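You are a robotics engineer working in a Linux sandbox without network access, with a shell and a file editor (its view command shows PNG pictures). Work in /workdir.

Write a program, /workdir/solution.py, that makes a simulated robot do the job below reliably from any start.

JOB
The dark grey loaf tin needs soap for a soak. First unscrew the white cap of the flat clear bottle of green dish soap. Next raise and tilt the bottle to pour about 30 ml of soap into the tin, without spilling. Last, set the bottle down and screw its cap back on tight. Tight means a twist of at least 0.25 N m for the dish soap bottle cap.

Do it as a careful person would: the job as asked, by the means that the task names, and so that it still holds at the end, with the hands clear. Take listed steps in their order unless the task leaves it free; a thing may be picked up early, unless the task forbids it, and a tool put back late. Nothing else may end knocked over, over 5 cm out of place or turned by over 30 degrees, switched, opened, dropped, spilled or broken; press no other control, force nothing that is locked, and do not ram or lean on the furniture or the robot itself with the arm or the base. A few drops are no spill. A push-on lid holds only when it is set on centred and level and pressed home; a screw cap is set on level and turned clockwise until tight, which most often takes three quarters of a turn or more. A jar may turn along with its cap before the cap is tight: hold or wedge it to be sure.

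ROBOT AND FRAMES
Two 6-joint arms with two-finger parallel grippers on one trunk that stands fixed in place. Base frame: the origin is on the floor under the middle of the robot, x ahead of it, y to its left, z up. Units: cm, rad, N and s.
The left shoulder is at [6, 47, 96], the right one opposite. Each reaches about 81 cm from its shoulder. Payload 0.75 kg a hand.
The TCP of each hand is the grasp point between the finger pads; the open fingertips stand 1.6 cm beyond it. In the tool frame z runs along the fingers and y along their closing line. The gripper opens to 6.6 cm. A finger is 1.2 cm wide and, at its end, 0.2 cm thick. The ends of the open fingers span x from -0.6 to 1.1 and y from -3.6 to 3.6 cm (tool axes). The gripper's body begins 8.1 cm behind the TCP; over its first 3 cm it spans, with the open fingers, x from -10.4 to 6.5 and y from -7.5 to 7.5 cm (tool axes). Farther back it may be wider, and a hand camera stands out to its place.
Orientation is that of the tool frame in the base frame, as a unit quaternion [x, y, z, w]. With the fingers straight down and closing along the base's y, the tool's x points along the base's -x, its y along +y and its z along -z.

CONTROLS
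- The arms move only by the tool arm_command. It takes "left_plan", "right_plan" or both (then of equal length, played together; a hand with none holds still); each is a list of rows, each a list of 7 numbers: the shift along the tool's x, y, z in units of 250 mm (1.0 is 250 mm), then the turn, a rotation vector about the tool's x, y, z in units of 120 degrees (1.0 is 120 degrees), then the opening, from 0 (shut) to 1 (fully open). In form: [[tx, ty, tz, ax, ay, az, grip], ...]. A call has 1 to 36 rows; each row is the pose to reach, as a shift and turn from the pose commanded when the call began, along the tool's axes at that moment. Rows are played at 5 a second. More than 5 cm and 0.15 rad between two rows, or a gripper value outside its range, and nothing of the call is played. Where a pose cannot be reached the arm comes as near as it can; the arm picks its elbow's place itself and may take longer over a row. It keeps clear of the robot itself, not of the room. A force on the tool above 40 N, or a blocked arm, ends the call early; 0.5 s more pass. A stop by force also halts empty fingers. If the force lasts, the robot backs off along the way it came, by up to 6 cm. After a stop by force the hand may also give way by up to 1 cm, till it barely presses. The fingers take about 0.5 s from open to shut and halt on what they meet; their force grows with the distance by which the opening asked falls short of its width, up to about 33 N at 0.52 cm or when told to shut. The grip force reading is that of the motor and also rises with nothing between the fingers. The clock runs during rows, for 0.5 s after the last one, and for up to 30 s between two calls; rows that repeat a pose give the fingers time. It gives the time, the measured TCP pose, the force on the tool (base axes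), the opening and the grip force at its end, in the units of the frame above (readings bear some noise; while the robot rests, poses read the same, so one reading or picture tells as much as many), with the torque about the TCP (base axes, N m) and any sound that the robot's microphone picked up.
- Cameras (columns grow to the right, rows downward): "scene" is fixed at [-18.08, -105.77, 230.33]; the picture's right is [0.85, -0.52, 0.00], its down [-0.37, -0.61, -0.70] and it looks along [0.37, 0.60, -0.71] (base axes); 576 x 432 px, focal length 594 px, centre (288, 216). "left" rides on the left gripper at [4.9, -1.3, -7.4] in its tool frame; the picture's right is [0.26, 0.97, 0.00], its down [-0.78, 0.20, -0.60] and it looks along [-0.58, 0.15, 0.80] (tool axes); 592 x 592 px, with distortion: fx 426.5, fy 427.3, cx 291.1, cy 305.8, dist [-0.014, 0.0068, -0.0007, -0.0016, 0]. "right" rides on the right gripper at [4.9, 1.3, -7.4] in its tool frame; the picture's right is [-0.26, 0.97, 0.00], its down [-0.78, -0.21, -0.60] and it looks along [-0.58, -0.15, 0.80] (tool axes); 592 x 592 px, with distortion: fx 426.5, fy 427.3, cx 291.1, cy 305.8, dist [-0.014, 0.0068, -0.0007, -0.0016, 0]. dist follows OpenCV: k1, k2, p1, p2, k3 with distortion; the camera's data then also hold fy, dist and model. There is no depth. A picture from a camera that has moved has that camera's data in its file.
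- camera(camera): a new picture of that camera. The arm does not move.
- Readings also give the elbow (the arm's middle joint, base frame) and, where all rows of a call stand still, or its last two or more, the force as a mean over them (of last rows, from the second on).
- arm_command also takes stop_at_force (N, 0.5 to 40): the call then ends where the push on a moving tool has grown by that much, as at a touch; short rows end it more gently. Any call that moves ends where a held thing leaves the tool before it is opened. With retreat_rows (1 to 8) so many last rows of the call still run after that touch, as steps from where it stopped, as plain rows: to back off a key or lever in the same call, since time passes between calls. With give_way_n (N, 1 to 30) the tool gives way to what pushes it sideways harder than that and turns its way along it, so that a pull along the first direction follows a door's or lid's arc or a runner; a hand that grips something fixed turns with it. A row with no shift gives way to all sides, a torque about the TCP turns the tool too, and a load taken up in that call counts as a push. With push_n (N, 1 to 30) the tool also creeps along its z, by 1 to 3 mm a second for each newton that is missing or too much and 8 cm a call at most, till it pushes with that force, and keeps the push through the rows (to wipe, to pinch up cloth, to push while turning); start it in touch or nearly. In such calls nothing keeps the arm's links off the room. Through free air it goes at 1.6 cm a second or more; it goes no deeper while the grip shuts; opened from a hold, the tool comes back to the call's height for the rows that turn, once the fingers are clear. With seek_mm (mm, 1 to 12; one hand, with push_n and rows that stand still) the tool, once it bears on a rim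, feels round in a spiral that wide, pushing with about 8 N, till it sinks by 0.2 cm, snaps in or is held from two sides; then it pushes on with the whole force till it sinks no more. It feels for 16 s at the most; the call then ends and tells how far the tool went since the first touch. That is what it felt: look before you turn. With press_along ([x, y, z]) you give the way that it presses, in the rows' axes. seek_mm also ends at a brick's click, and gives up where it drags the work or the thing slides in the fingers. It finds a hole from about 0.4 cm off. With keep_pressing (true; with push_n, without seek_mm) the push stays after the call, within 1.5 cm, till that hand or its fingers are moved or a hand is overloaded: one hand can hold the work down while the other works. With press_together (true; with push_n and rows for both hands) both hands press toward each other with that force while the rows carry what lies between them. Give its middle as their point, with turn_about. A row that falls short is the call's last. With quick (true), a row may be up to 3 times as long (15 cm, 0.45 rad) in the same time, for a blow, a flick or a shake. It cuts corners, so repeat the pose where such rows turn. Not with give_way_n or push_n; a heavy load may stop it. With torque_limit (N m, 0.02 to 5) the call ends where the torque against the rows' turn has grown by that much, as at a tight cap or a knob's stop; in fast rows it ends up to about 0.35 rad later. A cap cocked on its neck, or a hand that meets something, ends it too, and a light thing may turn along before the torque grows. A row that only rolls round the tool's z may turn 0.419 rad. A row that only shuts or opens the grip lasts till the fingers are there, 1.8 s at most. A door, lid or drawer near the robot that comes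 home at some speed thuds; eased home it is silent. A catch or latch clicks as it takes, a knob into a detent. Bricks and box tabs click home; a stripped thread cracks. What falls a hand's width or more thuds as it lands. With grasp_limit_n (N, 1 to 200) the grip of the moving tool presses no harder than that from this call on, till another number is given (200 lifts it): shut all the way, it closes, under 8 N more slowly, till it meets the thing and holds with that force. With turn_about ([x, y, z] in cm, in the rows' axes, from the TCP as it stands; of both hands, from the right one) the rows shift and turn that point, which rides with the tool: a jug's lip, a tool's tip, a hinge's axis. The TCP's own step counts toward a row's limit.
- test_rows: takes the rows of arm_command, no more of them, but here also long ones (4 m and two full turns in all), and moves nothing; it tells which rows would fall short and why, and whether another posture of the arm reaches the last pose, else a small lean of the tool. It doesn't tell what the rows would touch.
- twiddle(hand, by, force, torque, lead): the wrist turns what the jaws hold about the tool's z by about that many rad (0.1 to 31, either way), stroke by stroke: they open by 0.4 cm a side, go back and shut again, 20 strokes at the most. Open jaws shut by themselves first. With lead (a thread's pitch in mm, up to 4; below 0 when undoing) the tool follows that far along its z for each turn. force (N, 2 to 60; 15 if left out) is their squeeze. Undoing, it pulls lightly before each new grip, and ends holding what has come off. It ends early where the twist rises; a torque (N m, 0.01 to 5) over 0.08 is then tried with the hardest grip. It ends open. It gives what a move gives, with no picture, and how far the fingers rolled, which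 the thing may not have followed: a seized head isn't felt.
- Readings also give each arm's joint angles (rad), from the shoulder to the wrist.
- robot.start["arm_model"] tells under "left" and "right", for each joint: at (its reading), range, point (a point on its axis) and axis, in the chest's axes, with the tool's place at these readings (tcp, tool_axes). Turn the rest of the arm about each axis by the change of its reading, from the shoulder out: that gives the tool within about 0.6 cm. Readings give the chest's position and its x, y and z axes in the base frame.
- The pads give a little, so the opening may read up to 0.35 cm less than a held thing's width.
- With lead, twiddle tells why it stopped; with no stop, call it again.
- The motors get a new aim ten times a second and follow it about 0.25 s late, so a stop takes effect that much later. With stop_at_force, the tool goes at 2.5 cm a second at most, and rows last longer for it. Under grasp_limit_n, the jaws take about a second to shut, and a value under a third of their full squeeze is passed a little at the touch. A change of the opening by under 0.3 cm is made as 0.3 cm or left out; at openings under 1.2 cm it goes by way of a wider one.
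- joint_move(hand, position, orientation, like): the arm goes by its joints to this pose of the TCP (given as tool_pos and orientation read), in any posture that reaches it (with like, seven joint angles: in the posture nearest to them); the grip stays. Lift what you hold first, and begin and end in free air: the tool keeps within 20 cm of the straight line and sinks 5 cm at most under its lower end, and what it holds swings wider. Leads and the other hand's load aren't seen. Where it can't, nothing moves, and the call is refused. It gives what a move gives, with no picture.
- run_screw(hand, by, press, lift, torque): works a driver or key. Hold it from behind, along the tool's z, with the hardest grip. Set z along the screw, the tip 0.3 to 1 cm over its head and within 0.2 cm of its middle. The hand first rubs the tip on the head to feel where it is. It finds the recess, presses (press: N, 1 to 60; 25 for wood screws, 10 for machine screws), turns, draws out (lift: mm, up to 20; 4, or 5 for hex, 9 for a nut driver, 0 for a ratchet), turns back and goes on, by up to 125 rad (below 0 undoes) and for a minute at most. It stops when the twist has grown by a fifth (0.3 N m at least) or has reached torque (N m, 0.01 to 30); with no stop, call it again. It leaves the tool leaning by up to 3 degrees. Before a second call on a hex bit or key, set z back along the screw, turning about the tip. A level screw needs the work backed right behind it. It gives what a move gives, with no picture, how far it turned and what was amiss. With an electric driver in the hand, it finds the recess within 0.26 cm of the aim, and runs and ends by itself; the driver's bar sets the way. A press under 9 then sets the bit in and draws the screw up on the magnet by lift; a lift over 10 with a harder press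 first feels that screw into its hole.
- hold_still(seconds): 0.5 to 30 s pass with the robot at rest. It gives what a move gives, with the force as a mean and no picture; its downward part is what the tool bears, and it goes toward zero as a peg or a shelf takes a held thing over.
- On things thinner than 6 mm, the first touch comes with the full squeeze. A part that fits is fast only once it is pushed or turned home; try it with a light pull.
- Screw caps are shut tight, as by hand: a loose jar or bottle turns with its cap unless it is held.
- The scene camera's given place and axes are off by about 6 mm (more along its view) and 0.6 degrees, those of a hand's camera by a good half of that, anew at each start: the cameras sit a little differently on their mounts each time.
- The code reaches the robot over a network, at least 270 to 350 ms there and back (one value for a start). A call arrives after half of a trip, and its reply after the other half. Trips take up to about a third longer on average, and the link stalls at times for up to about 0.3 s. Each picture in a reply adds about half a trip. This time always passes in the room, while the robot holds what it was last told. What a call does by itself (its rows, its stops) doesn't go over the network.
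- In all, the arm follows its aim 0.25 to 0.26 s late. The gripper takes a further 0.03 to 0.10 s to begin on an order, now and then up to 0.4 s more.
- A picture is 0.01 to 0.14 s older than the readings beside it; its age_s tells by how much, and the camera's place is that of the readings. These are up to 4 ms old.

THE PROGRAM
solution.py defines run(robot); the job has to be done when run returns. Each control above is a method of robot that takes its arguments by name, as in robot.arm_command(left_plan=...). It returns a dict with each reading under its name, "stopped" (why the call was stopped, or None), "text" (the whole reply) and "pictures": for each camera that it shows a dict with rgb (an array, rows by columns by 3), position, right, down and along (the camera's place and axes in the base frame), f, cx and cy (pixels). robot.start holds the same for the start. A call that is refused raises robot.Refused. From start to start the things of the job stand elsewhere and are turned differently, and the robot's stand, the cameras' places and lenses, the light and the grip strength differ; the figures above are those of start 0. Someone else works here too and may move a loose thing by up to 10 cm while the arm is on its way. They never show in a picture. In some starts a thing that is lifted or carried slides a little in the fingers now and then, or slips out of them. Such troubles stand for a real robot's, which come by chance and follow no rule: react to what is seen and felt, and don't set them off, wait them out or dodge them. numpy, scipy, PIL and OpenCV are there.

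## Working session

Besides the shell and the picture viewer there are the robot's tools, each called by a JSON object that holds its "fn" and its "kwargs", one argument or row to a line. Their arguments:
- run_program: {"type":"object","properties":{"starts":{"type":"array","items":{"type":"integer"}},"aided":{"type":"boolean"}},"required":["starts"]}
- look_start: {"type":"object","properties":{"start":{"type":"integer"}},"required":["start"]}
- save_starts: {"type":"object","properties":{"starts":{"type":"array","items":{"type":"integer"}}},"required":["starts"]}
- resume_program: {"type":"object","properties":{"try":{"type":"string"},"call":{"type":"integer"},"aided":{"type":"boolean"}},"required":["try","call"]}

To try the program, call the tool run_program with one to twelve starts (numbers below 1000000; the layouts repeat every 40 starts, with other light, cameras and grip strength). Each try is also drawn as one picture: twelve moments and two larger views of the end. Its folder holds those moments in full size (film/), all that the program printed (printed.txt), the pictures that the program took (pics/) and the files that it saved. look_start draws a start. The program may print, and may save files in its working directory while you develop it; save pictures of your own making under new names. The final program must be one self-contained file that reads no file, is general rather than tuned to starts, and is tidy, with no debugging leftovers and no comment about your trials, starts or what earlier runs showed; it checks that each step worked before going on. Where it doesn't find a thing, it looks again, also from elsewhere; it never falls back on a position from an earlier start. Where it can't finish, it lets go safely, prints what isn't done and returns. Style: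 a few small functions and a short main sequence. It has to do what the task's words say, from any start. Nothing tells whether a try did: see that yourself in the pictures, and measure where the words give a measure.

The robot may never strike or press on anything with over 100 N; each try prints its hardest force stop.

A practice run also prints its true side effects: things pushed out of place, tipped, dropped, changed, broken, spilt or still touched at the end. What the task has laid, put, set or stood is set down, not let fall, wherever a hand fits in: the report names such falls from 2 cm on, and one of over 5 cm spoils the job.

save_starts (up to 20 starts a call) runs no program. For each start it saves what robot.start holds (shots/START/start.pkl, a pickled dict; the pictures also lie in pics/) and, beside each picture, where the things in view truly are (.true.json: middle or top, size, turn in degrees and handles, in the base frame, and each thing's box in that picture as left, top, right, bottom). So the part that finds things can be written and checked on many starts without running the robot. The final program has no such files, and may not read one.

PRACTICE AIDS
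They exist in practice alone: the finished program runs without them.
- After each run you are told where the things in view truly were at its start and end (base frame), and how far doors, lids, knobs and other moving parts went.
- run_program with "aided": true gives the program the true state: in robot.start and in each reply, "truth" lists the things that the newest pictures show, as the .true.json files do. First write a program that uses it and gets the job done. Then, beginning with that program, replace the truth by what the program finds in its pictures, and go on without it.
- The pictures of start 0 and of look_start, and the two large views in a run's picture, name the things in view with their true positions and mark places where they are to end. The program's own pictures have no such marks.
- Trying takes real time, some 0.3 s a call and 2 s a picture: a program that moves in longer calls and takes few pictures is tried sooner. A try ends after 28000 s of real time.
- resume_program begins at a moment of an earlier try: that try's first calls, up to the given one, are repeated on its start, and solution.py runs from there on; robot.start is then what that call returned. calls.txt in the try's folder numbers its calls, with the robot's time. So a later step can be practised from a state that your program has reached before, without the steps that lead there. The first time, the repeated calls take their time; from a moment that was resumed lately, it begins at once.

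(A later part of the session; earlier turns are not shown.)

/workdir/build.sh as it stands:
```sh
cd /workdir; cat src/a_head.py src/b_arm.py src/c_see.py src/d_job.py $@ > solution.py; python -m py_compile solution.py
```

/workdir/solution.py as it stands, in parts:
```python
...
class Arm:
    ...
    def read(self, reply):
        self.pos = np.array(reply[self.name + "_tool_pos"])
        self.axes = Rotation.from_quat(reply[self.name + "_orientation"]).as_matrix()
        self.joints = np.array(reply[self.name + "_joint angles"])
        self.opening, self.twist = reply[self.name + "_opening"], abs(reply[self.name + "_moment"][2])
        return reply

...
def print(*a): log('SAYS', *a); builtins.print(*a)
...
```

```bash
cd /workdir && for s in 152 77 137 150 70; do echo == $s; cut -c1-250 runs/062_start$s/out.txt; done
```

```text
== 152
1 7s l go<overview<find_tin<pull_tin [ 38.33  28.95 130.38] o6.6 q[ 0.52 -0.21  1.12 -0.01  1.47 -2.38] F[ -9.   6. -15.] Mz-0.08 TIN[53.4, 24.5, 93.5] y9 t0  
2 10s l go<overview<find_tin<pull_tin [ 37.61  24.7  134.39] o6.6 q[ 0.62 -0.18  1.02 -0.02  1.39 -2.87] F[-10.   6. -18.] Mz0.1 TIN[53.4, 24.5, 93.5] y9 t0  
3 PIC0 left overview<find_tin<pull_tin
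   FIT TIN 0.84 [53.83 24.37 90.02 11.27  0.41  1.58] err[ 0.43 -0.13  0.02] yaw2
4 20s l go<park [ 29.91  44.21 122.02] o6.6 q[ 0.11 -0.36  1.39  0.01  1.94 -0.49] F[10. -3. 11.] Mz-0.08 B[56.4, -8.0, 100.7] y-39 t0 C[56.4, -8.0, 110.8] y-39 t0  
5 23s l go<park [ 26.57  46.62 120.48] o6.6 q[ 0.   -0.4   1.47  0.02  2.05  0.  ] F[10. -1. 10.] Mz-0.09 B[56.4, -8.0, 100.7] y-39 t0 C[56.4, -8.0, 110.8] y-39 t0  
== 77
1 7s l go<overview<find_tin<pull_tin [ 38.29  29.16 130.58] o6.61 q[ 0.51 -0.21  1.12 -0.01  1.48 -2.38] F[ -9.   6. -16.] Mz0.02 TIN[52.0, 23.3, 93.5] y169 t0  
2 10s l go<overview<find_tin<pull_tin [ 37.64  24.84 134.48] o6.61 q[ 0.62 -0.18  1.02 -0.01  1.39 -2.88] F[-10.   7. -20.] Mz0.06 TIN[52.0, 23.3, 93.5] y169 t0  
3 PIC0 left overview<find_tin<pull_tin
   FIT TIN 0.85 [ 53.1   24.33  90.28 -10.75   4.19   0.5 ] err[1.1  1.03 0.28] yaw0
4 19s l go<drag_tin<pull_tin [ 44.15  30.33 117.85] o6.61 q[ 0.44  0.14  1.   -0.07  1.78 -0.11] F[-12.   6. -11.] Mz-0.03 TIN[52.0, 23.3, 93.5] y169 t0  
5 22s l go<drag_tin<pull_tin [ 44.4   31.24 116.48] o6.61 q[ 0.42  0.17  1.   -0.07  1.83  0.2 ] F[ 2. -2.  8.] Mz-0.07 TIN[52.0, 23.3, 93.5] y169 t0  
6 24s l go<drag_tin<pull_tin [ 46.47  31.5  102.58] o6.61 q[ 0.4   0.16  1.49 -0.07  1.35  0.21] F[19. -8.  6.] Mz0.01 TIN[50.9, 21.5, 93.5] y169 t0  
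7 26s l go<drag_tin<pull_tin [47.33 31.72 96.52] o6.61 q[ 0.38  0.22  1.61 -0.07  1.17  0.21] F[ 3. -0.  7.] Mz0.05 TIN[48.4, 17.4, 93.5] y170 t0  
8 PIC1 left centre_on_rim<drag_tin<pull_tin
   FIT TIN 0.33 [47.2  29.77 90.07  1.54  3.33  1.99] err[-1.2  12.37  0.07] yaw12 MISS
9 30s l fingers<drag_tin<pull_tin [47.33 31.83 96.4 ] o0.0 q[ 0.38  0.22  1.62 -0.07  1.17  0.22] F[-0.  1.  4.] Mz-0.03 TIN[48.4, 17.4, 93.5] y170 t0  
   LAG l 0.76 0.3 0.1 -0.3 1.8 -0.6 -0.5 0.2 0.5
10 30s l rest<withdraw<drag_tin<pull_tin [47.3  31.89 96.35] o0.0 q[ 0.38  0.22  1.62 -0.07  1.17  0.22] F[-3.  2. -3.] Mz-0.01 TIN[48.4, 17.4, 93.5] y170 t0  
11 32s l fingers<withdraw<drag_tin<pull_tin [47.33 31.96 96.36] o6.58 q[ 0.38  0.22  1.62 -0.07  1.18  0.21] F[ 3. -2.  1.] Mz0.01 TIN[48.4, 17.4, 93.5] y170 t0  
12 34s l go<withdraw<drag_tin<pull_tin [ 46.19  32.27 102.81] o6.58 q[ 0.39  0.15  1.49 -0.07  1.38  0.21] F[ -0.   0. -10.] Mz-0.04 TIN[48.4, 17.4, 93.5] y170 t0  
13 37s l go<drag_tin<pull_tin [ 44.44  31.86 115.51] o6.58 q[ 0.41  0.17  1.04 -0.07  1.81  0.21] F[-17.   8. -15.] Mz0.02 TIN[48.4, 17.4, 93.5] y170 t0  
14 44s l go<overview<find_tin<drag_tin<pull_tin [ 38.46  25.27 132.89] o6.58 q[ 0.6  -0.15  1.02 -0.02  1.43 -2.57] F[ 4. -1. -3.] Mz0.09 TIN[48.4, 17.4, 93.5] y170 t0  
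15 46s l go<overview<find_tin<drag_tin<pull_tin [ 37.24  24.83 135.07] o6.58 q[ 0.62 -0.18  1.01 -0.01  1.39 -2.88] F[  0.  -1. -11.] Mz0.1 TIN[48.4, 17.4, 93.5] y170 t0  
16 PIC2 left overview<find_tin<drag_tin<pull_tin
   FIT TIN 0.83 [49.79 18.71 90.13 -9.94  3.79  0.74] err[1.39 1.31 0.13] yaw0
   NOTE drag_tin dragged=[0.   0.11 0.  ] 
17 56s l go<park [ 30.16  44.15 121.66] o6.58 q[ 0.11 -0.35  1.39  0.01  1.94 -0.49] F[11. -3. 12.] Mz0.01 B[57.9, -1.5, 100.7] y-76 t0 C[57.9, -1.5, 110.8] y-75 t0  
18 58s l go<park [ 26.68  46.85 120.16] o6.58 q[-0.   -0.39  1.47  0.01  2.06 -0.01] F[10.  2. 10.] Mz-0.07 B[57.9, -1.5, 100.7] y-76 t0 C[57.9, -1.5, 110.8] y-75 t0  
== 137
1 7s l go<overview<find_tin<pull_tin [ 38.39  28.99 130.49] o6.6 q[ 0.51 -0.21  1.12 -0.01  1.47 -2.39] F[ -9.   6. -16.] Mz0.03 TIN[67.1, 22.0, 93.5] y-3 t0  
2 10s l go<overview<find_tin<pull_tin [ 37.64  24.74 134.42] o6.6 q[ 0.62 -0.18  1.02 -0.01  1.38 -2.87] F[ -8.   7. -18.] Mz0.06 TIN[67.1, 22.0, 93.5] y-3 t0  
3 PIC0 left overview<find_tin<pull_tin
   FIT TIN 0.83 [67.46 21.04 89.78 -3.92  1.76 -1.23] err[ 0.36 -0.96 -0.22] yaw-1
4 18s l go<drag_tin<pull_tin [ 51.92  22.58 115.6 ] o6.6 q[ 0.5   0.56  0.42 -0.04  1.85 -1.17] F[-9.  5. -5.] Mz-0.09 TIN[67.1, 22.0, 93.5] y-3 t0  
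5 20s l go<drag_tin<pull_tin [ 54.47  22.23 101.9 ] o6.6 q[ 0.49  0.56  0.89 -0.04  1.5  -1.16] F[ 23. -13.   8.] Mz-0.01 TIN[67.1, 22.0, 93.5] y-3 t0  
6 22s l go<drag_tin<pull_tin [55.35 21.97 96.71] o6.6 q[ 0.48  0.59  1.03 -0.04  1.34 -1.15] F[ 4. -2.  7.] Mz0.03 TIN[67.1, 22.0, 93.5] y-3 t0  
7 24s l go<drag_tin<pull_tin [55.52 22.18 95.73] o6.6 q[ 0.48  0.61  1.03 -0.04  1.33 -1.15] F[-4.  3.  2.] Mz0.03 TIN[67.1, 22.0, 93.5] y-3 t0  
8 PIC1 left centre_on_rim<drag_tin<pull_tin
   FIT TIN 0.45 [66.88 21.23 89.93 -4.52  0.9  -0.44] err[-0.22 -0.77 -0.07] yaw-2
9 26s l fingers<drag_tin<pull_tin [55.62 22.05 95.54] o0.67 q[ 0.48  0.61  1.03 -0.04  1.32 -1.16] F[12. -7.  9.] Mz-0.03 TIN[67.3, 22.0, 93.5] y-2 t0  
10 28s l go<drag_tin<pull_tin [51.06 17.3  95.76] o0.64 q[ 0.61  0.54  1.14 -0.07  1.29 -0.99] F[ 22. -12.   4.] Mz0.36 TIN[62.7, 18.0, 93.6] y2 t1  
11 30s l go<drag_tin<pull_tin [50.49 16.38 95.84] o0.62 q[ 0.63  0.54  1.14 -0.07  1.28 -0.98] F[ 5. -1. -3.] Mz0.4 TIN[62.1, 17.0, 93.6] y1 t1  
   LAG l 0.89 -0.6 0.1 0.3 2.1 -0.8 -1.7 0.2 0.3
12 31s l rest<withdraw<drag_tin<pull_tin [50.49 16.33 95.85] o0.61 q[ 0.63  0.54  1.14 -0.07  1.28 -0.98] F[ 14. -10.   5.] Mz0.23 TIN[62.1, 17.0, 93.6] y1 t1  
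13 33s l fingers<withdraw<drag_tin<pull_tin [50.35 16.26 95.81] o6.6 q[ 0.63  0.54  1.14 -0.07  1.28 -0.98] F[11. -8.  4.] Mz-0.07 TIN[62.1, 17.0, 93.5] y1 t0  
14 35s l go<withdraw<drag_tin<pull_tin [ 48.29  16.46 101.38] o6.6 q[ 0.65  0.48  1.04 -0.06  1.47 -0.98] F[-1.  2. -9.] Mz-0.05 TIN[62.1, 17.0, 93.5] y1 t0  
15 38s l go<drag_tin<pull_tin [ 46.29  16.87 114.48] o6.6 q[ 0.67  0.59  0.41 -0.06  1.97 -0.99] F[-5.  4. -2.] Mz-0.02 TIN[62.1, 17.0, 93.5] y1 t0  
16 44s l go<overview<find_tin<drag_tin<pull_tin [ 36.99  24.88 134.65] o6.6 q[ 0.62 -0.2   1.03 -0.    1.39 -2.87] F[ 7. -7. 10.] Mz0.11 TIN[62.1, 17.0, 93.5] y1 t0  
17 PIC2 left overview<find_tin<drag_tin<pull_tin
   FIT TIN 0.81 [62.56 15.9  90.09  0.06  2.   -0.77] err[ 0.46 -1.1   0.09] yaw-1
   NOTE drag_tin dragged=[-4.9  -5.14  0.  ] 
18 53s l go<park [ 30.8   44.39 121.84] o6.6 q[ 0.1  -0.35  1.39  0.01  1.91 -0.49] F[11. -2. 11.] Mz-0.02 B[55.1, -4.9, 100.7] y-15 t0 C[55.1, -4.9, 110.8] y-14 t0  
19 56s l go<park [ 27.51  47.   120.19] o6.6 q[-0.01 -0.39  1.47  0.01  2.02 -0.01] F[10. -1. 11.] Mz-0.04 B[55.1, -4.9, 100.7] y-15 t0 C[55.1, -4.9, 110.8] y-14 t0  
== 150
1 7s l go<overview<find_tin<pull_tin [ 38.23  29.14 130.45] o6.6 q[ 0.51 -0.21  1.13 -0.01  1.47 -2.39] F[ -8.   6. -14.] Mz0.07 TIN[52.2, 26.8, 93.5] y-175 t0  
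2 10s l go<overview<find_tin<pull_tin [ 37.49  24.82 134.36] o6.6 q[ 0.62 -0.18  1.03 -0.02  1.38 -2.87] F[ -7.   7. -16.] Mz0.0 TIN[52.2, 26.8, 93.5] y-175 t0  
3 PIC0 left overview<find_tin<pull_tin
   FIT TIN 0.80 [53.18 26.91 89.81  7.09  1.11  1.85] err[ 0.98  0.11 -0.19] yaw2
4 19s l go<drag_tin<pull_tin [ 42.77  30.79 118.41] o6.6 q[ 0.42  0.04  1.11 -0.    1.71 -0.12] F[-4.  1. -1.] Mz0.01 TIN[52.2, 26.8, 93.5] y-175 t0  
5 22s l go<drag_tin<pull_tin [ 42.91  32.73 115.54] o6.6 q[0.37 0.09 1.13 0.   1.78 0.48] F[-5.  2. -2.] Mz-0.04 TIN[52.2, 26.8, 93.5] y-175 t0  
6 24s l go<drag_tin<pull_tin [ 44.65  32.58 101.92] o6.6 q[ 0.36  0.1   1.59 -0.01  1.32  0.48] F[ 4. -0.  6.] Mz-0.04 TIN[52.2, 26.8, 93.5] y-175 t0  
7 27s l go<drag_tin<pull_tin [45.67 32.53 96.1 ] o6.6 q[ 0.35  0.16  1.71 -0.01  1.13  0.49] F[ 3. -0.  6.] Mz-0.01 TIN[52.2, 26.8, 93.5] y-175 t0  
8 PIC1 left centre_on_rim<drag_tin<pull_tin
   FIT TIN 0.80 [53.18 26.94 89.62  5.8   2.65  0.78] err[ 0.98  0.14 -0.38] yaw1
9 30s l go<centre_on_rim<drag_tin<pull_tin [45.95 32.19 96.13] o6.6 q[ 0.36  0.17  1.7  -0.01  1.13  0.5 ] F[-11.   6.  -3.] Mz-0.01 TIN[52.2, 26.8, 93.5] y-175 t0  
10 32s l fingers<drag_tin<pull_tin [45.98 32.18 96.16] o0.91 q[ 0.36  0.17  1.69 -0.01  1.13  0.5 ] F[-7.  4.  2.] Mz-0.19 TIN[52.2, 26.8, 93.5] y-175 t0  
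11 33s l go<drag_tin<pull_tin [44.54 29.41 96.97] o0.73 q[ 0.44  0.14  1.7  -0.02  1.13  0.59] F[14. -3.  3.] Mz0.18 TIN[50.9, 24.4, 93.9] y-173 t5  
12 34s l go<drag_tin<pull_tin [44.26 29.34 96.65] o0.78 q[ 0.44  0.15  1.71 -0.02  1.13  0.59] F[2. 3. 8.] Mz0.24 TIN[50.6, 24.3, 93.8] y-173 t3  
   LAG l 0.73 -0.7 -0.1 -0.8 1.1 -0.6 0.3 -0.3 0.1
13 36s l rest<withdraw<drag_tin<pull_tin [44.15 29.35 96.62] o0.81 q[ 0.44  0.15  1.71 -0.02  1.13  0.6 ] F[-5.  4. -3.] Mz0.04 TIN[50.5, 24.2, 93.8] y-173 t3  
14 38s l fingers<withdraw<drag_tin<pull_tin [44.11 29.31 96.65] o6.58 q[ 0.44  0.15  1.71 -0.02  1.14  0.6 ] F[-2.  1. -2.] Mz-0.02 TIN[50.5, 24.4, 93.5] y-173 t0  
15 40s l go<withdraw<drag_tin<pull_tin [ 42.86  29.3  103.29] o6.58 q[ 0.46  0.08  1.57 -0.02  1.35  0.6 ] F[ 0.  0. -9.] Mz-0.03 TIN[50.5, 24.4, 93.5] y-173 t0  
16 42s l go<drag_tin<pull_tin [ 41.11  29.78 116.25] o6.58 q[ 0.47  0.07  1.14 -0.02  1.79  0.6 ] F[-0.  2. -9.] Mz0.0 TIN[50.5, 24.4, 93.5] y-173 t0  
17 49s l go<overview<find_tin<drag_tin<pull_tin [ 38.93  25.32 130.3 ] o6.58 q[ 0.59 -0.13  1.04 -0.02  1.48 -2.17] F[ 2.  1. -6.] Mz-0.07 TIN[50.5, 24.4, 93.5] y-173 t0  
18 52s l go<overview<find_tin<drag_tin<pull_tin [ 37.35  24.87 134.57] o6.58 q[ 0.62 -0.18  1.02 -0.01  1.39 -2.87] F[ 2. -3. -2.] Mz0.11 TIN[50.5, 24.4, 93.5] y-173 t0  
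19 PIC2 left overview<find_tin<drag_tin<pull_tin
   FIT TIN 0.86 [51.52 24.19 89.59  8.71  1.37  1.69] err[ 1.02 -0.21 -0.41] yaw2
   NOTE drag_tin dragged=[-1.67 -2.72  0.  ] 
20 62s l go<park [ 30.32  44.25 121.54] o6.58 q[ 0.11 -0.35  1.4   0.    1.93 -0.49] F[ 8. -2. 10.] Mz0.0 B[63.2, -6.4, 100.7] y-43 t0 C[63.2, -6.4, 110.8] y-43 t0  
21 64s l go<park [ 26.88  46.8  119.97] o6.58 q[ 0.   -0.39  1.47  0.01  2.05 -0.01] F[10. -1. 10.] Mz0.03 B[63.2, -6.4, 100.7] y-43 t0 C[63.2, -6.4, 110.8] y-43 t0  
== 70
1 7s l go<overview<find_tin<pull_tin [ 38.39  29.01 130.46] o6.59 q[ 0.51 -0.21  1.11 -0.01  1.48 -2.38] F[ -8.   6. -15.] Mz0.03 TIN[52.2, 26.8, 93.5] y-175 t0  
2 10s l go<overview<find_tin<pull_tin [ 37.62  24.76 134.41] o6.59 q[ 0.62 -0.18  1.02 -0.02  1.39 -2.87] F[ -7.   5. -14.] Mz0.12 TIN[52.2, 26.8, 93.5] y-175 t0  
3 PIC0 left overview<find_tin<pull_tin
   FIT TIN 0.77 [53.04 27.21 90.45  7.66  0.82  2.29] err[0.84 0.41 0.45] yaw3
4 19s l go<drag_tin<pull_tin [ 42.61  31.18 119.16] o6.59 q[ 0.41  0.05  1.09  0.01  1.74 -0.12] F[-3. -0.  1.] Mz0.0 TIN[52.2, 26.8, 93.5] y-175 t0  
5 22s l go<drag_tin<pull_tin [ 42.86  33.08 116.28] o6.59 q[0.35 0.1  1.1  0.01 1.82 0.49] F[-7.  2. -4.] Mz0.03 TIN[52.2, 26.8, 93.5] y-175 t0  
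6 25s l go<drag_tin<pull_tin [ 44.65  33.03 102.99] o6.59 q[0.35 0.09 1.57 0.   1.35 0.49] F[16. -5.  5.] Mz-0.05 TIN[52.2, 26.8, 93.5] y-175 t0  
7 27s l go<drag_tin<pull_tin [45.37 32.46 96.71] o6.59 q[ 0.36  0.15  1.7  -0.    1.15  0.49] F[3. 1. 7.] Mz-0.06 TIN[52.2, 26.8, 93.5] y-175 t0  
8 PIC1 left centre_on_rim<drag_tin<pull_tin
   FIT TIN 0.80 [52.12 27.34 89.84  6.01  2.41 -0.16] err[-0.08  0.54 -0.16] yaw1
9 30s l go<centre_on_rim<drag_tin<pull_tin [45.4  32.77 96.64] o6.59 q[ 0.35  0.15  1.71 -0.    1.15  0.48] F[11. -6. -2.] Mz-0.03 TIN[52.2, 26.8, 93.5] y-175 t0  
10 31s l fingers<drag_tin<pull_tin [45.33 32.67 96.93] o0.9 q[0.35 0.14 1.71 0.   1.15 0.47] F[13. -6.  3.] Mz-0.21 TIN[52.0, 27.2, 93.6] y-175 t1  
11 33s l go<drag_tin<pull_tin [43.59 30.03 97.07] o0.86 q[ 0.43  0.12  1.73 -0.01  1.15  0.58] F[14. -2.  4.] Mz0.19 TIN[50.5, 24.9, 93.7] y-172 t2  
   LAG l 0.72 -0.6 0.2 -0.3 1.0 -0.4 0.3 -0.0 0.5
12 34s l rest<withdraw<drag_tin<pull_tin [43.57 30.01 97.09] o0.86 q[ 0.43  0.12  1.73 -0.01  1.15  0.59] F[-7.  5. -6.] Mz0.13 TIN[50.5, 24.9, 93.7] y-172 t3  
13 36s l fingers<withdraw<drag_tin<pull_tin [43.58 29.99 97.12] o6.59 q[ 0.43  0.12  1.73 -0.01  1.15  0.59] F[-4.  2. -2.] Mz0.01 TIN[50.5, 25.1, 93.5] y-172 t0  
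14 38s l go<withdraw<drag_tin<pull_tin [ 42.5   29.97 103.56] o6.59 q[ 0.44  0.06  1.59 -0.01  1.36  0.59] F[ 0.  1. -9.] Mz0.02 TIN[50.5, 25.1, 93.5] y-172 t0  
15 41s l go<drag_tin<pull_tin [ 40.9   30.58 116.41] o6.59 q[ 0.45  0.07  1.14 -0.01  1.8   0.59] F[-13.   7. -14.] Mz-0.03 TIN[50.5, 25.1, 93.5] y-172 t0  
16 48s l go<overview<find_tin<drag_tin<pull_tin [ 38.97  25.41 130.41] o6.59 q[ 0.59 -0.13  1.04 -0.02  1.47 -2.18] F[ 6. -3.  7.] Mz-0.04 TIN[50.5, 25.1, 93.5] y-172 t0  
17 51s l go<overview<find_tin<drag_tin<pull_tin [ 37.43  24.83 134.48] o6.59 q[ 0.62 -0.18  1.02 -0.01  1.39 -2.87] F[ 5. -3.  3.] Mz0.0 TIN[50.5, 25.1, 93.5] y-172 t0  
18 PIC2 left overview<find_tin<drag_tin<pull_tin
   FIT TIN 0.84 [50.46 23.44 89.33  9.7   3.39  0.61] err[-0.04 -1.66 -0.67] yaw2
   NOTE drag_tin dragged=[-1.81 -2.74  0.  ] 
19 60s l go<park [ 30.33  44.17 121.78] o6.59 q[ 0.11 -0.35  1.39  0.01  1.93 -0.49] F[10. -2. 10.] Mz0.01 B[63.2, -6.4, 100.7] y-43 t0 C[63.2, -6.4, 110.8] y-43 t0  
20 63s l go<park [ 26.94  46.75 120.18] o6.59 q[ 0.   -0.39  1.47  0.01  2.05  0.  ] F[ 8. -2. 10.] Mz0.04 B[63.2, -6.4, 100.7] y-43 t0 C[63.2, -6.4, 110.8] y-43 t0  
```

```bash
cd /workdir && sh build.sh && rm -rf src_v10 && cp -r src src_v10 && awk 'length>120' solution.py | wc -l && grep -n -i "truth\|open(\|pickle\|debug\|start [0-9]" solution.py; python -m pyflakes solution.py 2>/dev/null; wc -l solution.py; tail -22 solution.py
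```

```text
0
976 solution.py
            except (Failed, self.robot.Refused) as trouble:
                print("While letting go:", trouble)


def run(robot):
    job = Job(robot)
    try:
        for reach in (POUR_REACH, POUR_REACH - 4):
            job.pull_tin(reach)
            job.open_bottle()
            try:
                job.pour()
            except Failed as trouble:
                print("The pouring was broken off:", trouble)
            job.close_bottle()
            if job.soap > 0:
                break
        job.return_tin()
    except (Failed, robot.Refused) as trouble:
        print("The job is not finished:", trouble)
        job.give_up()
    print(f"About {job.soap:.0f} ml of {SOAP:.0f} ml are in the tin; the cap is {job.cap}.")
```

{"fn": "run_program", "kwargs": {
  "starts": [200,201,202,203,204,205,206,207,208,209,210,211]
}}

```text
start 200: the program ran to its end; ended at 498 s after 232 calls; force stops 0; side effects: none; picture: runs/063_start200/film.png
truly, at the start (base frame, cm): dish soap bottle middle [58.4, -13.4, 100.7], turned 140.0 degrees; loaf tin middle [57.4, 20.9, 93.5], turned 9.0 degrees; dish brush middle [37.0, 75.0, 92.0], turned -90.0 degrees; porridge bowl middle [65.5, 38.5, 93.4], turned -90.0 degrees; dish soap bottle cap middle [58.4, -13.4, 110.8], turned 140.0 degrees
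truly, at the end (base frame, cm): dish soap bottle middle [36.9, 21.9, 100.7], turned -117.0 degrees; loaf tin middle [57.4, 20.9, 93.5], turned 9.0 degrees; dish soap bottle cap middle [36.9, 21.9, 110.8], turned -77.0 degrees; top drawer middle [52.5, 13.4, 77.4], slid to 0.0 (shut 0.0, open 42.0); dish brush middle [37.0, 75.0, 92.0], turned -90.0 degrees
truly, parts that move: tap lever turns from 0 (shut) to 26 (open) degrees: 0 at the start, 0 to 0 on the way, 0 at the end; tap temperature collar turns from 0 (shut) to 88 (open) degrees: -0 at the start, -0 to -0 on the way, -0 at the end; tap spout turns from 0 (shut) to -70 (open) degrees: 0 at the start, 0 to 0 on the way, 0 at the end; top drawer slides from 0 (shut) to 420 (open) mm: 0 at the start, 0 to 0 on the way, 0 at the end; spray bottle trigger turns from 0 (shut) to 20 (open) degrees: -0 at the start, -0 to -0 on the way, -0 at the end
About 27 ml of 30 ml are in the tin; the cap is tight.

start 201: the program ran to its end; ended at 446 s after 209 calls; force stops 0; side effects: none; picture: runs/063_start201/film.png
truly, at the start (base frame, cm): dish soap bottle middle [48.3, -7.8, 100.7], turned 42.0 degrees; loaf tin middle [53.1, 14.1, 93.5], turned -82.0 degrees; porridge bowl middle [60.5, 43.5, 93.4], turned -90.0 degrees; dish brush middle [32.0, 80.0, 92.0], turned -90.0 degrees; used fork middle [60.0, 56.0, 91.1], turned -6.0 degrees; dish soap bottle cap middle [48.3, -7.8, 110.8], turned 42.0 degrees; greasy spoon middle [60.0, 61.0, 90.9], turned 3.0 degrees; mug of coffee middle [59.0, 71.5, 94.7], turned -120.0 degrees
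truly, at the end (base frame, cm): dish soap bottle middle [31.4, 19.0, 100.7], turned 66.0 degrees; loaf tin middle [53.1, 14.1, 93.5], turned -81.0 degrees; dish soap bottle cap middle [31.4, 19.0, 110.8], turned 121.0 degrees; top drawer middle [47.5, 18.4, 77.4], slid to 0.0 (shut 0.0, open 42.0); porridge bowl middle [60.5, 43.5, 93.4], turned -90.0 degrees
truly, parts that move: top drawer slides from 0 (shut) to 420 (open) mm: 0 at the start, 0 to 0 on the way, 0 at the end; spray bottle trigger turns from 0 (shut) to 20 (open) degrees: -0 at the start, -0 to -0 on the way, -0 at the end
About 29 ml of 30 ml are in the tin; the cap is tight.

start 202: the program ran to its end; ended at 490 s after 227 calls; force stops 0; side effects: none; picture: runs/063_start202/film.png
truly, at the start (base frame, cm): dish soap bottle middle [58.8, -12.9, 100.7], turned -6.0 degrees; loaf tin middle [52.0, 17.0, 93.5], turned -90.0 degrees; dish brush middle [32.0, 75.0, 92.0], turned -90.0 degrees; porridge bowl middle [60.5, 38.5, 93.4], turned -90.0 degrees; used fork middle [60.0, 51.0, 91.1], turned -6.0 degrees; mug of coffee middle [59.0, 66.5, 94.7], turned -120.0 degrees; greasy spoon middle [60.0, 56.0, 90.9], turned 3.0 degrees; dish soap bottle cap middle [58.8, -12.9, 110.8], turned -6.0 degrees
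truly, at the end (base frame, cm): dish soap bottle middle [32.2, 19.6, 100.7], turned 68.0 degrees; loaf tin middle [52.0, 17.0, 93.5], turned -90.0 degrees; dish soap bottle cap middle [32.2, 19.6, 110.8], turned 122.0 degrees; top drawer middle [47.5, 13.4, 77.4], slid to 0.0 (shut 0.0, open 42.0); dish brush middle [32.0, 75.0, 92.0], turned -90.0 degrees; porridge bowl middle [60.5, 38.5, 93.4], turned -90.0 degrees
truly, parts that move: tap lever turns from 0 (shut) to 26 (open) degrees: 0 at the start, 0 to 0 on the way, 0 at the end; tap temperature collar turns from 0 (shut) to 88 (open) degrees: -0 at the start, -0 to -0 on the way, -0 at the end; top drawer slides from 0 (shut) to 420 (open) mm: 0 at the start, 0 to 0 on the way, 0 at the end; spray bottle trigger turns from 0 (shut) to 20 (open) degrees: -0 at the start, -0 to -0 on the way, -0 at the end
About 30 ml of 30 ml are in the tin; the cap is tight.

start 203: the program ran to its end; ended at 478 s after 223 calls; force stops 0; side effects: none; picture: runs/063_start203/film.png
truly, at the start (base frame, cm): dish soap bottle middle [67.7, -16.9, 100.7], turned 115.0 degrees; loaf tin middle [58.3, 18.2, 93.5], turned -7.0 degrees; dish brush middle [37.0, 75.0, 92.0], turned -90.0 degrees; porridge bowl middle [65.5, 38.5, 93.4], turned -90.0 degrees
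truly, at the end (base frame, cm): dish soap bottle middle [36.4, 19.4, 100.7], turned -116.0 degrees; loaf tin middle [58.3, 18.2, 93.5], turned -8.0 degrees; dish soap bottle cap middle [36.4, 19.4, 110.8], turned -64.0 degrees; top drawer middle [52.5, 13.4, 77.4], slid to 0.0 (shut 0.0, open 42.0); dish brush middle [37.0, 75.0, 92.0], turned -90.0 degrees
truly, parts that move: tap lever turns from 0 (shut) to 26 (open) degrees: 0 at the start, 0 to 0 on the way, 0 at the end; tap temperature collar turns from 0 (shut) to 88 (open) degrees: -0 at the start, -0 to -0 on the way, -0 at the end; top drawer slides from 0 (shut) to 420 (open) mm: 0 at the start, 0 to 0 on the way, 0 at the end; kettle switch turns from 0 (shut) to 14 (open) degrees: 0 at the start, 0 to 0 on the way, 0 at the end; spray bottle trigger turns from 0 (shut) to 20 (open) degrees: -0 at the start, -0 to -0 on the way, -0 at the end
About 28 ml of 30 ml are in the tin; the cap is tight.

start 204: the program ran to its end; ended at 508 s after 224 calls; force stops 0; side effects: none; picture: runs/063_start204/film.png
truly, at the start (base frame, cm): dish soap bottle middle [68.7, -18.0, 100.7], turned -29.0 degrees; loaf tin middle [53.1, 8.1, 93.5], turned -80.0 degrees; dish brush middle [32.0, 70.0, 92.0], turned -90.0 degrees; mug of coffee middle [59.0, 61.5, 94.7], turned -120.0 degrees; porridge bowl middle [60.5, 33.5, 93.4], turned -90.0 degrees; used fork middle [60.0, 46.0, 91.1], turned -6.0 degrees; dish soap bottle cap middle [68.7, -18.0, 110.8], turned -29.0 degrees; greasy spoon middle [60.0, 51.0, 90.9], turned 3.0 degrees
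truly, at the end (base frame, cm): dish soap bottle middle [35.1, 20.8, 100.7], turned 69.0 degrees; loaf tin middle [53.1, 8.1, 93.5], turned -80.0 degrees; dish soap bottle cap middle [35.1, 20.8, 110.8], turned 119.0 degrees; porridge bowl middle [60.5, 33.5, 93.4], turned -90.0 degrees
truly, parts that move: tap spout turns from 0 (shut) to -70 (open) degrees: 0 at the start, 0 to 0 on the way, 0 at the end; tap lever turns from 0 (shut) to 26 (open) degrees: 0 at the start, 0 to 0 on the way, 0 at the end; tap temperature collar turns from 0 (shut) to 88 (open) degrees: -0 at the start, -0 to -0 on the way, -0 at the end; spray bottle trigger turns from 0 (shut) to 20 (open) degrees: -0 at the start, -0 to -0 on the way, -0 at the end; top drawer slides from 0 (shut) to 420 (open) mm: 0 at the start, 0 to 0 on the way, 0 at the end; kettle switch turns from 0 (shut) to 14 (open) degrees: 0 at the start, 0 to 0 on the way, 0 at the end; kettle lid turns from 0 (shut) to 82 (open) degrees: -0 at the start, -0 to -0 on the way, -0 at the end
About 27 ml of 30 ml are in the tin; the cap is tight.

start 205: the program ran to its end; ended at 473 s after 216 calls; force stops 0; side effects: none; picture: runs/063_start205/film.png
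truly, at the start (base frame, cm): dish soap bottle middle [59.4, -22.9, 100.7], turned -58.0 degrees; loaf tin middle [52.6, 16.6, 93.5], turned -173.0 degrees; dish brush middle [32.0, 70.0, 92.0], turned -90.0 degrees; dish soap bottle cap middle [59.4, -22.9, 110.8], turned -58.0 degrees; mug of coffee middle [59.0, 61.5, 94.7], turned -120.0 degrees; porridge bowl middle [60.5, 33.5, 93.4], turned -90.0 degrees; used fork middle [60.0, 46.0, 91.1], turned -6.0 degrees; greasy spoon middle [60.0, 51.0, 90.9], turned 3.0 degrees
truly, at the end (base frame, cm): dish soap bottle middle [29.3, 18.6, 100.7], turned 70.0 degrees; loaf tin middle [52.6, 16.6, 93.5], turned -173.0 degrees; dish soap bottle cap middle [29.3, 18.6, 110.8], turned 122.0 degrees; dish brush middle [32.0, 70.0, 92.0], turned -90.0 degrees; top drawer middle [47.5, 8.4, 77.4], slid to 0.0 (shut 0.0, open 42.0)
truly, parts that move: tap spout turns from 0 (shut) to -70 (open) degrees: 0 at the start, 0 to 0 on the way, 0 at the end; tap lever turns from 0 (shut) to 26 (open) degrees: 0 at the start, 0 to 0 on the way, 0 at the end; tap temperature collar turns from 0 (shut) to 88 (open) degrees: -0 at the start, -0 to -0 on the way, -0 at the end; top drawer slides from 0 (shut) to 420 (open) mm: 0 at the start, 0 to 0 on the way, 0 at the end; kettle switch turns from 0 (shut) to 14 (open) degrees: 0 at the start, 0 to 0 on the way, 0 at the end; spray bottle trigger turns from 0 (shut) to 20 (open) degrees: -0 at the start, -0 to -0 on the way, -0 at the end
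About 30 ml of 30 ml are in the tin; the cap is tight.

start 206: the program ran to its end; ended at 505 s after 222 calls; force stops 0; side effects: none; picture: runs/063_start206/film.png
truly, at the start (base frame, cm): dish soap bottle middle [62.4, -10.0, 100.7], turned 102.0 degrees; loaf tin middle [53.7, 11.9, 93.5], turned 79.0 degrees; porridge bowl middle [60.5, 43.5, 93.4], turned -90.0 degrees; dish brush middle [32.0, 80.0, 92.0], turned -90.0 degrees; used fork middle [60.0, 56.0, 91.1], turned -6.0 degrees; greasy spoon middle [60.0, 61.0, 90.9], turned 3.0 degrees; mug of coffee middle [59.0, 71.5, 94.7], turned -120.0 degrees
truly, at the end (base frame, cm): dish soap bottle middle [34.7, 19.3, 100.7], turned 65.0 degrees; loaf tin middle [53.7, 11.9, 93.5], turned 79.0 degrees; dish soap bottle cap middle [34.7, 19.3, 110.8], turned 133.0 degrees; top drawer middle [47.5, 18.4, 77.4], slid to 0.0 (shut 0.0, open 42.0); dish brush middle [32.0, 80.0, 92.0], turned -90.0 degrees; porridge bowl middle [60.5, 43.5, 93.4], turned -90.0 degrees; used mug middle [71.0, 6.5, 94.7], turned -140.0 degrees
truly, parts that move: tap spout turns from 0 (shut) to -70 (open) degrees: 0 at the start, 0 to 0 on the way, 0 at the end; tap lever turns from 0 (shut) to 26 (open) degrees: 0 at the start, 0 to 0 on the way, 0 at the end; tap temperature collar turns from 0 (shut) to 88 (open) degrees: -0 at the start, -0 to -0 on the way, -0 at the end; top drawer slides from 0 (shut) to 420 (open) mm: 0 at the start, 0 to 0 on the way, 0 at the end; second drawer slides from 0 (shut) to 420 (open) mm: 0 at the start, 0 to 0 on the way, 0 at the end; spray bottle trigger turns from 0 (shut) to 20 (open) degrees: -0 at the start, -0 to -0 on the way, -0 at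 the end
About 32 ml of 30 ml are in the tin; the cap is tight.

start 207: the program ran to its end; ended at 495 s after 222 calls; force stops 0; side effects: none; picture: runs/063_start207/film.png
truly, at the start (base frame, cm): dish soap bottle middle [53.5, -7.5, 100.7], turned -102.0 degrees; loaf tin middle [50.7, 16.9, 93.5], turned 106.0 degrees; porridge bowl middle [60.5, 43.5, 93.4], turned -90.0 degrees; dish brush middle [32.0, 80.0, 92.0], turned -90.0 degrees; used fork middle [60.0, 56.0, 91.1], turned -6.0 degrees; greasy spoon middle [60.0, 61.0, 90.9], turned 3.0 degrees; mug of coffee middle [59.0, 71.5, 94.7], turned -120.0 degrees
truly, at the end (base frame, cm): dish soap bottle middle [31.8, 18.3, 100.7], turned -116.0 degrees; loaf tin middle [50.7, 16.9, 93.5], turned 106.0 degrees; dish soap bottle cap middle [31.8, 18.3, 110.8], turned -65.0 degrees; top drawer middle [47.5, 18.4, 77.4], slid to 0.0 (shut 0.0, open 42.0); porridge bowl middle [60.5, 43.5, 93.4], turned -90.0 degrees
truly, parts that move: tap lever turns from 0 (shut) to 26 (open) degrees: 0 at the start, 0 to 0 on the way, 0 at the end; top drawer slides from 0 (shut) to 420 (open) mm: 0 at the start, 0 to 0 on the way, 0 at the end; tap temperature collar turns from 0 (shut) to 88 (open) degrees: -0 at the start, -0 to -0 on the way, -0 at the end; second drawer slides from 0 (shut) to 420 (open) mm: 0 at the start, 0 to 0 on the way, 0 at the end; spray bottle trigger turns from 0 (shut) to 20 (open) degrees: -0 at the start, -0 to -0 on the way, -0 at the end
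About 26 ml of 30 ml are in the tin; the cap is tight.

start 208: the program ran to its end; ended at 489 s after 224 calls; force stops 0; side effects: none; picture: runs/063_start208/film.png
truly, at the start (base frame, cm): dish soap bottle middle [46.6, -11.1, 100.7], turned 17.0 degrees; loaf tin middle [53.4, 16.1, 93.5], turned 94.0 degrees; dish brush middle [32.0, 75.0, 92.0], turned -90.0 degrees; porridge bowl middle [60.5, 38.5, 93.4], turned -90.0 degrees; dish soap bottle cap middle [46.6, -11.1, 110.8], turned 17.0 degrees; used fork middle [60.0, 51.0, 91.1], turned -6.0 degrees; mug of coffee middle [59.0, 66.5, 94.7], turned -120.0 degrees; greasy spoon middle [60.0, 56.0, 90.9], turned 3.0 degrees
truly, at the end (base frame, cm): dish soap bottle middle [30.6, 19.4, 100.7], turned 65.0 degrees; loaf tin middle [53.4, 16.1, 93.5], turned 94.0 degrees; dish soap bottle cap middle [30.6, 19.4, 110.8], turned -41.0 degrees; top drawer middle [47.5, 13.4, 77.4], slid to 0.0 (shut 0.0, open 42.0); dish brush middle [32.0, 75.0, 92.0], turned -90.0 degrees; porridge bowl middle [60.5, 38.5, 93.4], turned -90.0 degrees
truly, parts that move: top drawer slides from 0 (shut) to 420 (open) mm: 0 at the start, 0 to 0 on the way, 0 at the end; kettle switch turns from 0 (shut) to 14 (open) degrees: 0 at the start, 0 to 0 on the way, 0 at the end; spray bottle trigger turns from 0 (shut) to 20 (open) degrees: -0 at the start, -0 to -0 on the way, -0 at the end
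About 30 ml of 30 ml are in the tin; the cap is tight.

start 209: the program ran to its end; ended at 467 s after 209 calls; force stops 0; side effects: none; picture: runs/063_start209/film.png
truly, at the start (base frame, cm): dish soap bottle middle [51.4, -2.8, 100.7], turned 35.0 degrees; loaf tin middle [52.0, 27.0, 93.5], turned -90.0 degrees; porridge bowl middle [60.5, 48.5, 93.4], turned -90.0 degrees; dish brush middle [32.0, 85.0, 92.0], turned -90.0 degrees; used fork middle [60.0, 61.0, 91.1], turned -6.0 degrees
truly, at the end (base frame, cm): dish soap bottle middle [31.4, 19.2, 100.7], turned 73.0 degrees; loaf tin middle [52.0, 27.0, 93.5], turned -90.0 degrees; dish soap bottle cap middle [31.4, 19.2, 110.8], turned 126.0 degrees; top drawer middle [47.5, 23.4, 77.4], slid to 0.0 (shut 0.0, open 42.0); porridge bowl middle [60.5, 48.5, 93.4], turned -90.0 degrees
truly, parts that move: tap lever turns from 0 (shut) to 26 (open) degrees: 0 at the start, 0 to 0 on the way, 0 at the end; top drawer slides from 0 (shut) to 420 (open) mm: 0 at the start, 0 to 0 on the way, 0 at the end; spray bottle trigger turns from 0 (shut) to 20 (open) degrees: -0 at the start, -0 to -0 on the way, -0 at the end
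About 29 ml of 30 ml are in the tin; the cap is tight.

start 210: the program ran to its end; ended at 581 s after 254 calls; force stops 0; side effects: none; picture: runs/063_start210/film.png
truly, at the start (base frame, cm): dish soap bottle middle [60.2, -20.9, 100.7], turned -99.0 degrees; loaf tin middle [57.6, 16.0, 93.5], turned 179.0 degrees; dish brush middle [32.0, 70.0, 92.0], turned -90.0 degrees; dish soap bottle cap middle [60.2, -20.9, 110.8], turned -99.0 degrees; mug of coffee middle [59.0, 61.5, 94.7], turned -120.0 degrees; porridge bowl middle [60.5, 33.5, 93.4], turned -90.0 degrees; used fork middle [60.0, 46.0, 91.1], turned -6.0 degrees; greasy spoon middle [60.0, 51.0, 90.9], turned 3.0 degrees
truly, at the end (base frame, cm): dish soap bottle middle [32.4, 21.2, 100.7], turned -112.0 degrees; loaf tin middle [57.6, 16.0, 93.5], turned 179.0 degrees; dish soap bottle cap middle [32.4, 21.2, 110.8], turned -78.0 degrees; top drawer middle [47.5, 8.4, 77.4], slid to 0.0 (shut 0.0, open 42.0); dish brush middle [32.0, 70.0, 92.0], turned -90.0 degrees; porridge bowl middle [60.5, 33.5, 93.4], turned -90.0 degrees; mug of coffee middle [59.0, 61.5, 94.7], turned -120.0 degrees
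truly, parts that move: tap spout turns from 0 (shut) to -70 (open) degrees: 0 at the start, 0 to 0 on the way, 0 at the end; tap lever turns from 0 (shut) to 26 (open) degrees: 0 at the start, 0 to 0 on the way, 0 at the end; tap temperature collar turns from 0 (shut) to 88 (open) degrees: -0 at the start, -0 to -0 on the way, -0 at the end; top drawer slides from 0 (shut) to 420 (open) mm: 0 at the start, 0 to 0 on the way, 0 at the end; spray bottle trigger turns from 0 (shut) to 20 (open) degrees: -0 at the start, -0 to -0 on the way, -0 at the end; kettle lid turns from 0 (shut) to 82 (open) degrees: -0 at the start, -0 to -0 on the way, -0 at the end; kettle switch turns from 0 (shut) to 14 (open) degrees: 0 at the start, 0 to 0 on the way, 0 at the end
Beginning again: the bottle slid in the right hand
About 29 ml of 30 ml are in the tin; the cap is tight.

start 211: the program ran to its end; ended at 482 s after 219 calls; force stops 0; side effects: none; picture: runs/063_start211/film.png
truly, at the start (base frame, cm): dish soap bottle middle [57.8, -19.7, 100.7], turned 66.0 degrees; loaf tin middle [57.0, 19.5, 93.5], turned 166.0 degrees; dish brush middle [32.0, 75.0, 92.0], turned -90.0 degrees; porridge bowl middle [60.5, 38.5, 93.4], turned -90.0 degrees; dish soap bottle cap middle [57.8, -19.7, 110.8], turned 67.0 degrees; used fork middle [60.0, 51.0, 91.1], turned -6.0 degrees; mug of coffee middle [59.0, 66.5, 94.7], turned -120.0 degrees; greasy spoon middle [60.0, 56.0, 90.9], turned 3.0 degrees
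truly, at the end (base frame, cm): dish soap bottle middle [31.1, 21.2, 100.7], turned 71.0 degrees; loaf tin middle [57.0, 19.5, 93.5], turned 166.0 degrees; dish soap bottle cap middle [31.1, 21.2, 110.8], turned 128.0 degrees; top drawer middle [47.5, 13.4, 77.4], slid to 0.0 (shut 0.0, open 42.0); porridge bowl middle [60.5, 38.5, 93.4], turned -90.0 degrees
truly, parts that move: tap spout turns from 0 (shut) to -70 (open) degrees: 0 at the start, 0 to 0 on the way, 0 at the end; tap lever turns from 0 (shut) to 26 (open) degrees: 0 at the start, 0 to 0 on the way, 0 at the end; tap temperature collar turns from 0 (shut) to 88 (open) degrees: -0 at the start, -0 to -0 on the way, -0 at the end; top drawer slides from 0 (shut) to 420 (open) mm: 0 at the start, 0 to 0 on the way, 0 at the end; kettle switch turns from 0 (shut) to 14 (open) degrees: 0 at the start, 0 to 0 on the way, 0 at the end; kettle lid turns from 0 (shut) to 82 (open) degrees: -0 at the start, -0 to -0 on the way, -0 at the end; spray bottle trigger turns from 0 (shut) to 20 (open) degrees: -0 at the start, -0 to -0 on the way, -0 at the end
About 27 ml of 30 ml are in the tin; the cap is tight.
```

```bash
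cd /workdir && cmp <(cat src/a_head.py src/b_arm.py src/c_see.py src/d_job.py) solution.py && echo same; ls runs/063_start208 runs/063_start208/film; ls runs/063_start208/pics | wc -l; tail -45 runs/063_start208/calls.txt | cut -c1-220
```

```text
same
runs/063_start208:
calls.txt
film
film.png
pics
printed.txt
solution.py

runs/063_start208/film:
00_0s.png
01_34s.png
02_68s.png
03_85s.png
04_109s.png
05_147s.png
06_182s.png
07_237s.png
08_294s.png
09_345s.png
10_427s.png
11_489s.png
100
180 407.5 s arm_command
181 408.9 s arm_command
182 410.3 s arm_command
183 411.8 s arm_command
184 412.9 s arm_command
185 414.4 s arm_command
186 415.7 s arm_command
187 416.9 s arm_command
188 418.4 s arm_command
189 419.4 s arm_command
190 427.1 s arm_command
191 427.5 s camera
192 430.3 s arm_command
193 430.7 s camera
194 433.0 s arm_command
195 434.4 s arm_command
196 435.7 s arm_command
197 436.9 s arm_command
198 438.1 s arm_command
199 441.4 s arm_command
200 442.4 s joint_move
201 447.3 s arm_command
202 451.7 s arm_command
203 452.8 s arm_command
204 454.2 s arm_command
205 456.7 s arm_command
206 458.5 s arm_command
207 462.3 s arm_command
208 463.3 s arm_command
209 464.8 s arm_command
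210 466.8 s arm_command
211 468.3 s arm_command
212 469.6 s arm_command
213 470.7 s arm_command
214 471.8 s arm_command
215 473.2 s arm_command
216 474.9 s arm_command
217 478.1 s arm_command
218 479.1 s arm_command
219 480.6 s arm_command
220 482.8 s arm_command
221 483.9 s arm_command
222 485.1 s arm_command
223 487.5 s arm_command
224 488.8 s arm_command
```

View /workdir/runs/063_start208/film.png

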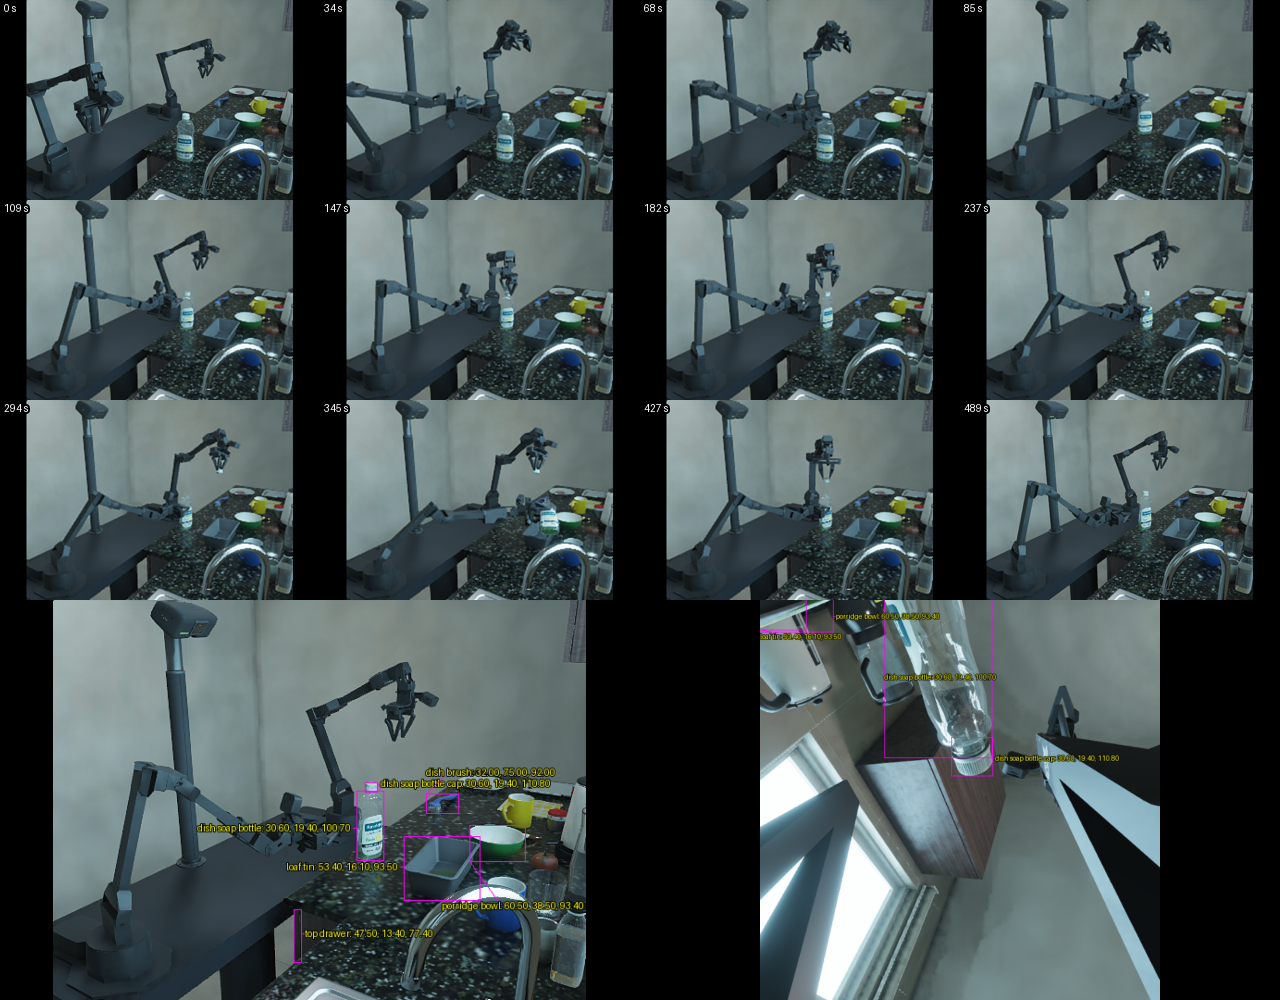

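```bash
cd /workdir && cp solution.py solution_v10.py && python - <<'E'
import glob,re
for f in sorted(glob.glob('runs/05[569]_*/out.txt')):
    L=open(f).read().split('\n')
    t=[l for l in L if 'roll<tighten' in l]
    if not t: continue
    mz=[float(re.search(r'Mz(-?[\d.]+)',l).group(1)) for l in t]
    last=[l for l in L if ' B[' in l and ' C[' in l][-1]
    m=re.search(r'B\[.*?\] y(-?\d+).*C\[.*?, ([\d.]+)\] y(-?\d+)',last)
    rel=(int(m.group(3))-int(m.group(1))+180)%360-180
    print(f.split('/')[1], 'rel',rel,'capz',m.group(2),'Mz',mz)
E
```

```text
055_start116 rel -1 capz 110.8 Mz [0.05, 0.34, 0.03, -0.59]
055_start120 rel 55 capz 110.8 Mz [0.06, -0.45, 0.02, -0.5]
055_start121 rel 50 capz 110.8 Mz [0.04, -0.47, -0.03, -0.53]
055_start122 rel 60 capz 110.8 Mz [0.05, -0.54, -0.01, -0.57]
055_start123 rel 46 capz 110.8 Mz [0.08, -0.38, -0.04, -0.54]
055_start124 rel 54 capz 110.8 Mz [0.05, -0.33, -0.04, -0.51]
055_start125 rel 58 capz 110.8 Mz [0.11, -0.14, -0.01, -0.55, -0.04, -0.53]
055_start126 rel 51 capz 110.8 Mz [0.03, -0.5, -0.01, -0.53]
055_start127 rel 55 capz 110.8 Mz [0.09, -0.25, -0.02, -0.53, 0.04, -0.5]
055_start128 rel 56 capz 110.8 Mz [0.08, -0.5, -0.03, -0.55]
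055_start129 rel 59 capz 110.8 Mz [0.01, -0.51, 0.0, -0.5]
055_start130 rel 55 capz 110.8 Mz [0.09, -0.36, -0.07, -0.6]
056_start131 rel 53 capz 110.8 Mz [0.11, -0.48, -0.02, -0.49]
056_start132 rel 51 capz 110.8 Mz [0.05, -0.33, -0.05, -0.52]
056_start133 rel 37 capz 110.8 Mz [0.03, -0.55, -0.03, -0.57]
056_start134 rel 67 capz 110.8 Mz [0.05, -0.6, -0.03, -0.55]
056_start136 rel -34 capz 110.8 Mz [0.11, 0.09, 0.0, -0.34, -0.01, -0.57]
056_start137 rel 50 capz 110.8 Mz [0.03, -0.56, 0.0, -0.54]
056_start138 rel 48 capz 110.8 Mz [0.04, -0.44, -0.03, -0.53]
056_start139 rel 46 capz 110.8 Mz [0.06, -0.6, -0.04, -0.49]
056_start140 rel 62 capz 110.8 Mz [0.09, -0.5, 0.01, -0.54]
056_start141 rel 54 capz 110.8 Mz [0.08, -0.47, -0.01, -0.56]
056_start142 rel 54 capz 110.8 Mz [0.07, -0.52, 0.01, -0.55]
059_start143 rel 56 capz 110.8 Mz [0.03, -0.52, -0.02, -0.54]
059_start144 rel 63 capz 110.8 Mz [0.08, -0.41, -0.04, -0.52]
059_start145 rel 53 capz 110.8 Mz [0.11, -0.36, -0.02, -0.57]
059_start146 rel 58 capz 110.8 Mz [0.09, -0.53, -0.06, -0.55]
059_start147 rel 70 capz 110.8 Mz [0.06, -0.45, 0.0, -0.5]
059_start148 rel 53 capz 110.8 Mz [0.1, -0.61, -0.02, -0.55]
059_start149 rel 69 capz 110.8 Mz [0.06, -0.5, -0.03, -0.54]
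059_start150 rel 53 capz 110.8 Mz [0.08, -0.35, -0.05, -0.58]
059_start151 rel 53 capz 110.8 Mz [0.11, -0.42, -0.04, -0.52]
059_start152 rel 50 capz 110.8 Mz [0.05, -0.57, -0.02, -0.52]
059_start153 rel 54 capz 110.8 Mz [0.05, -0.34, -0.07, -0.48]
059_start154 rel 53 capz 110.8 Mz [0.09, -0.56, -0.05, -0.49]
```

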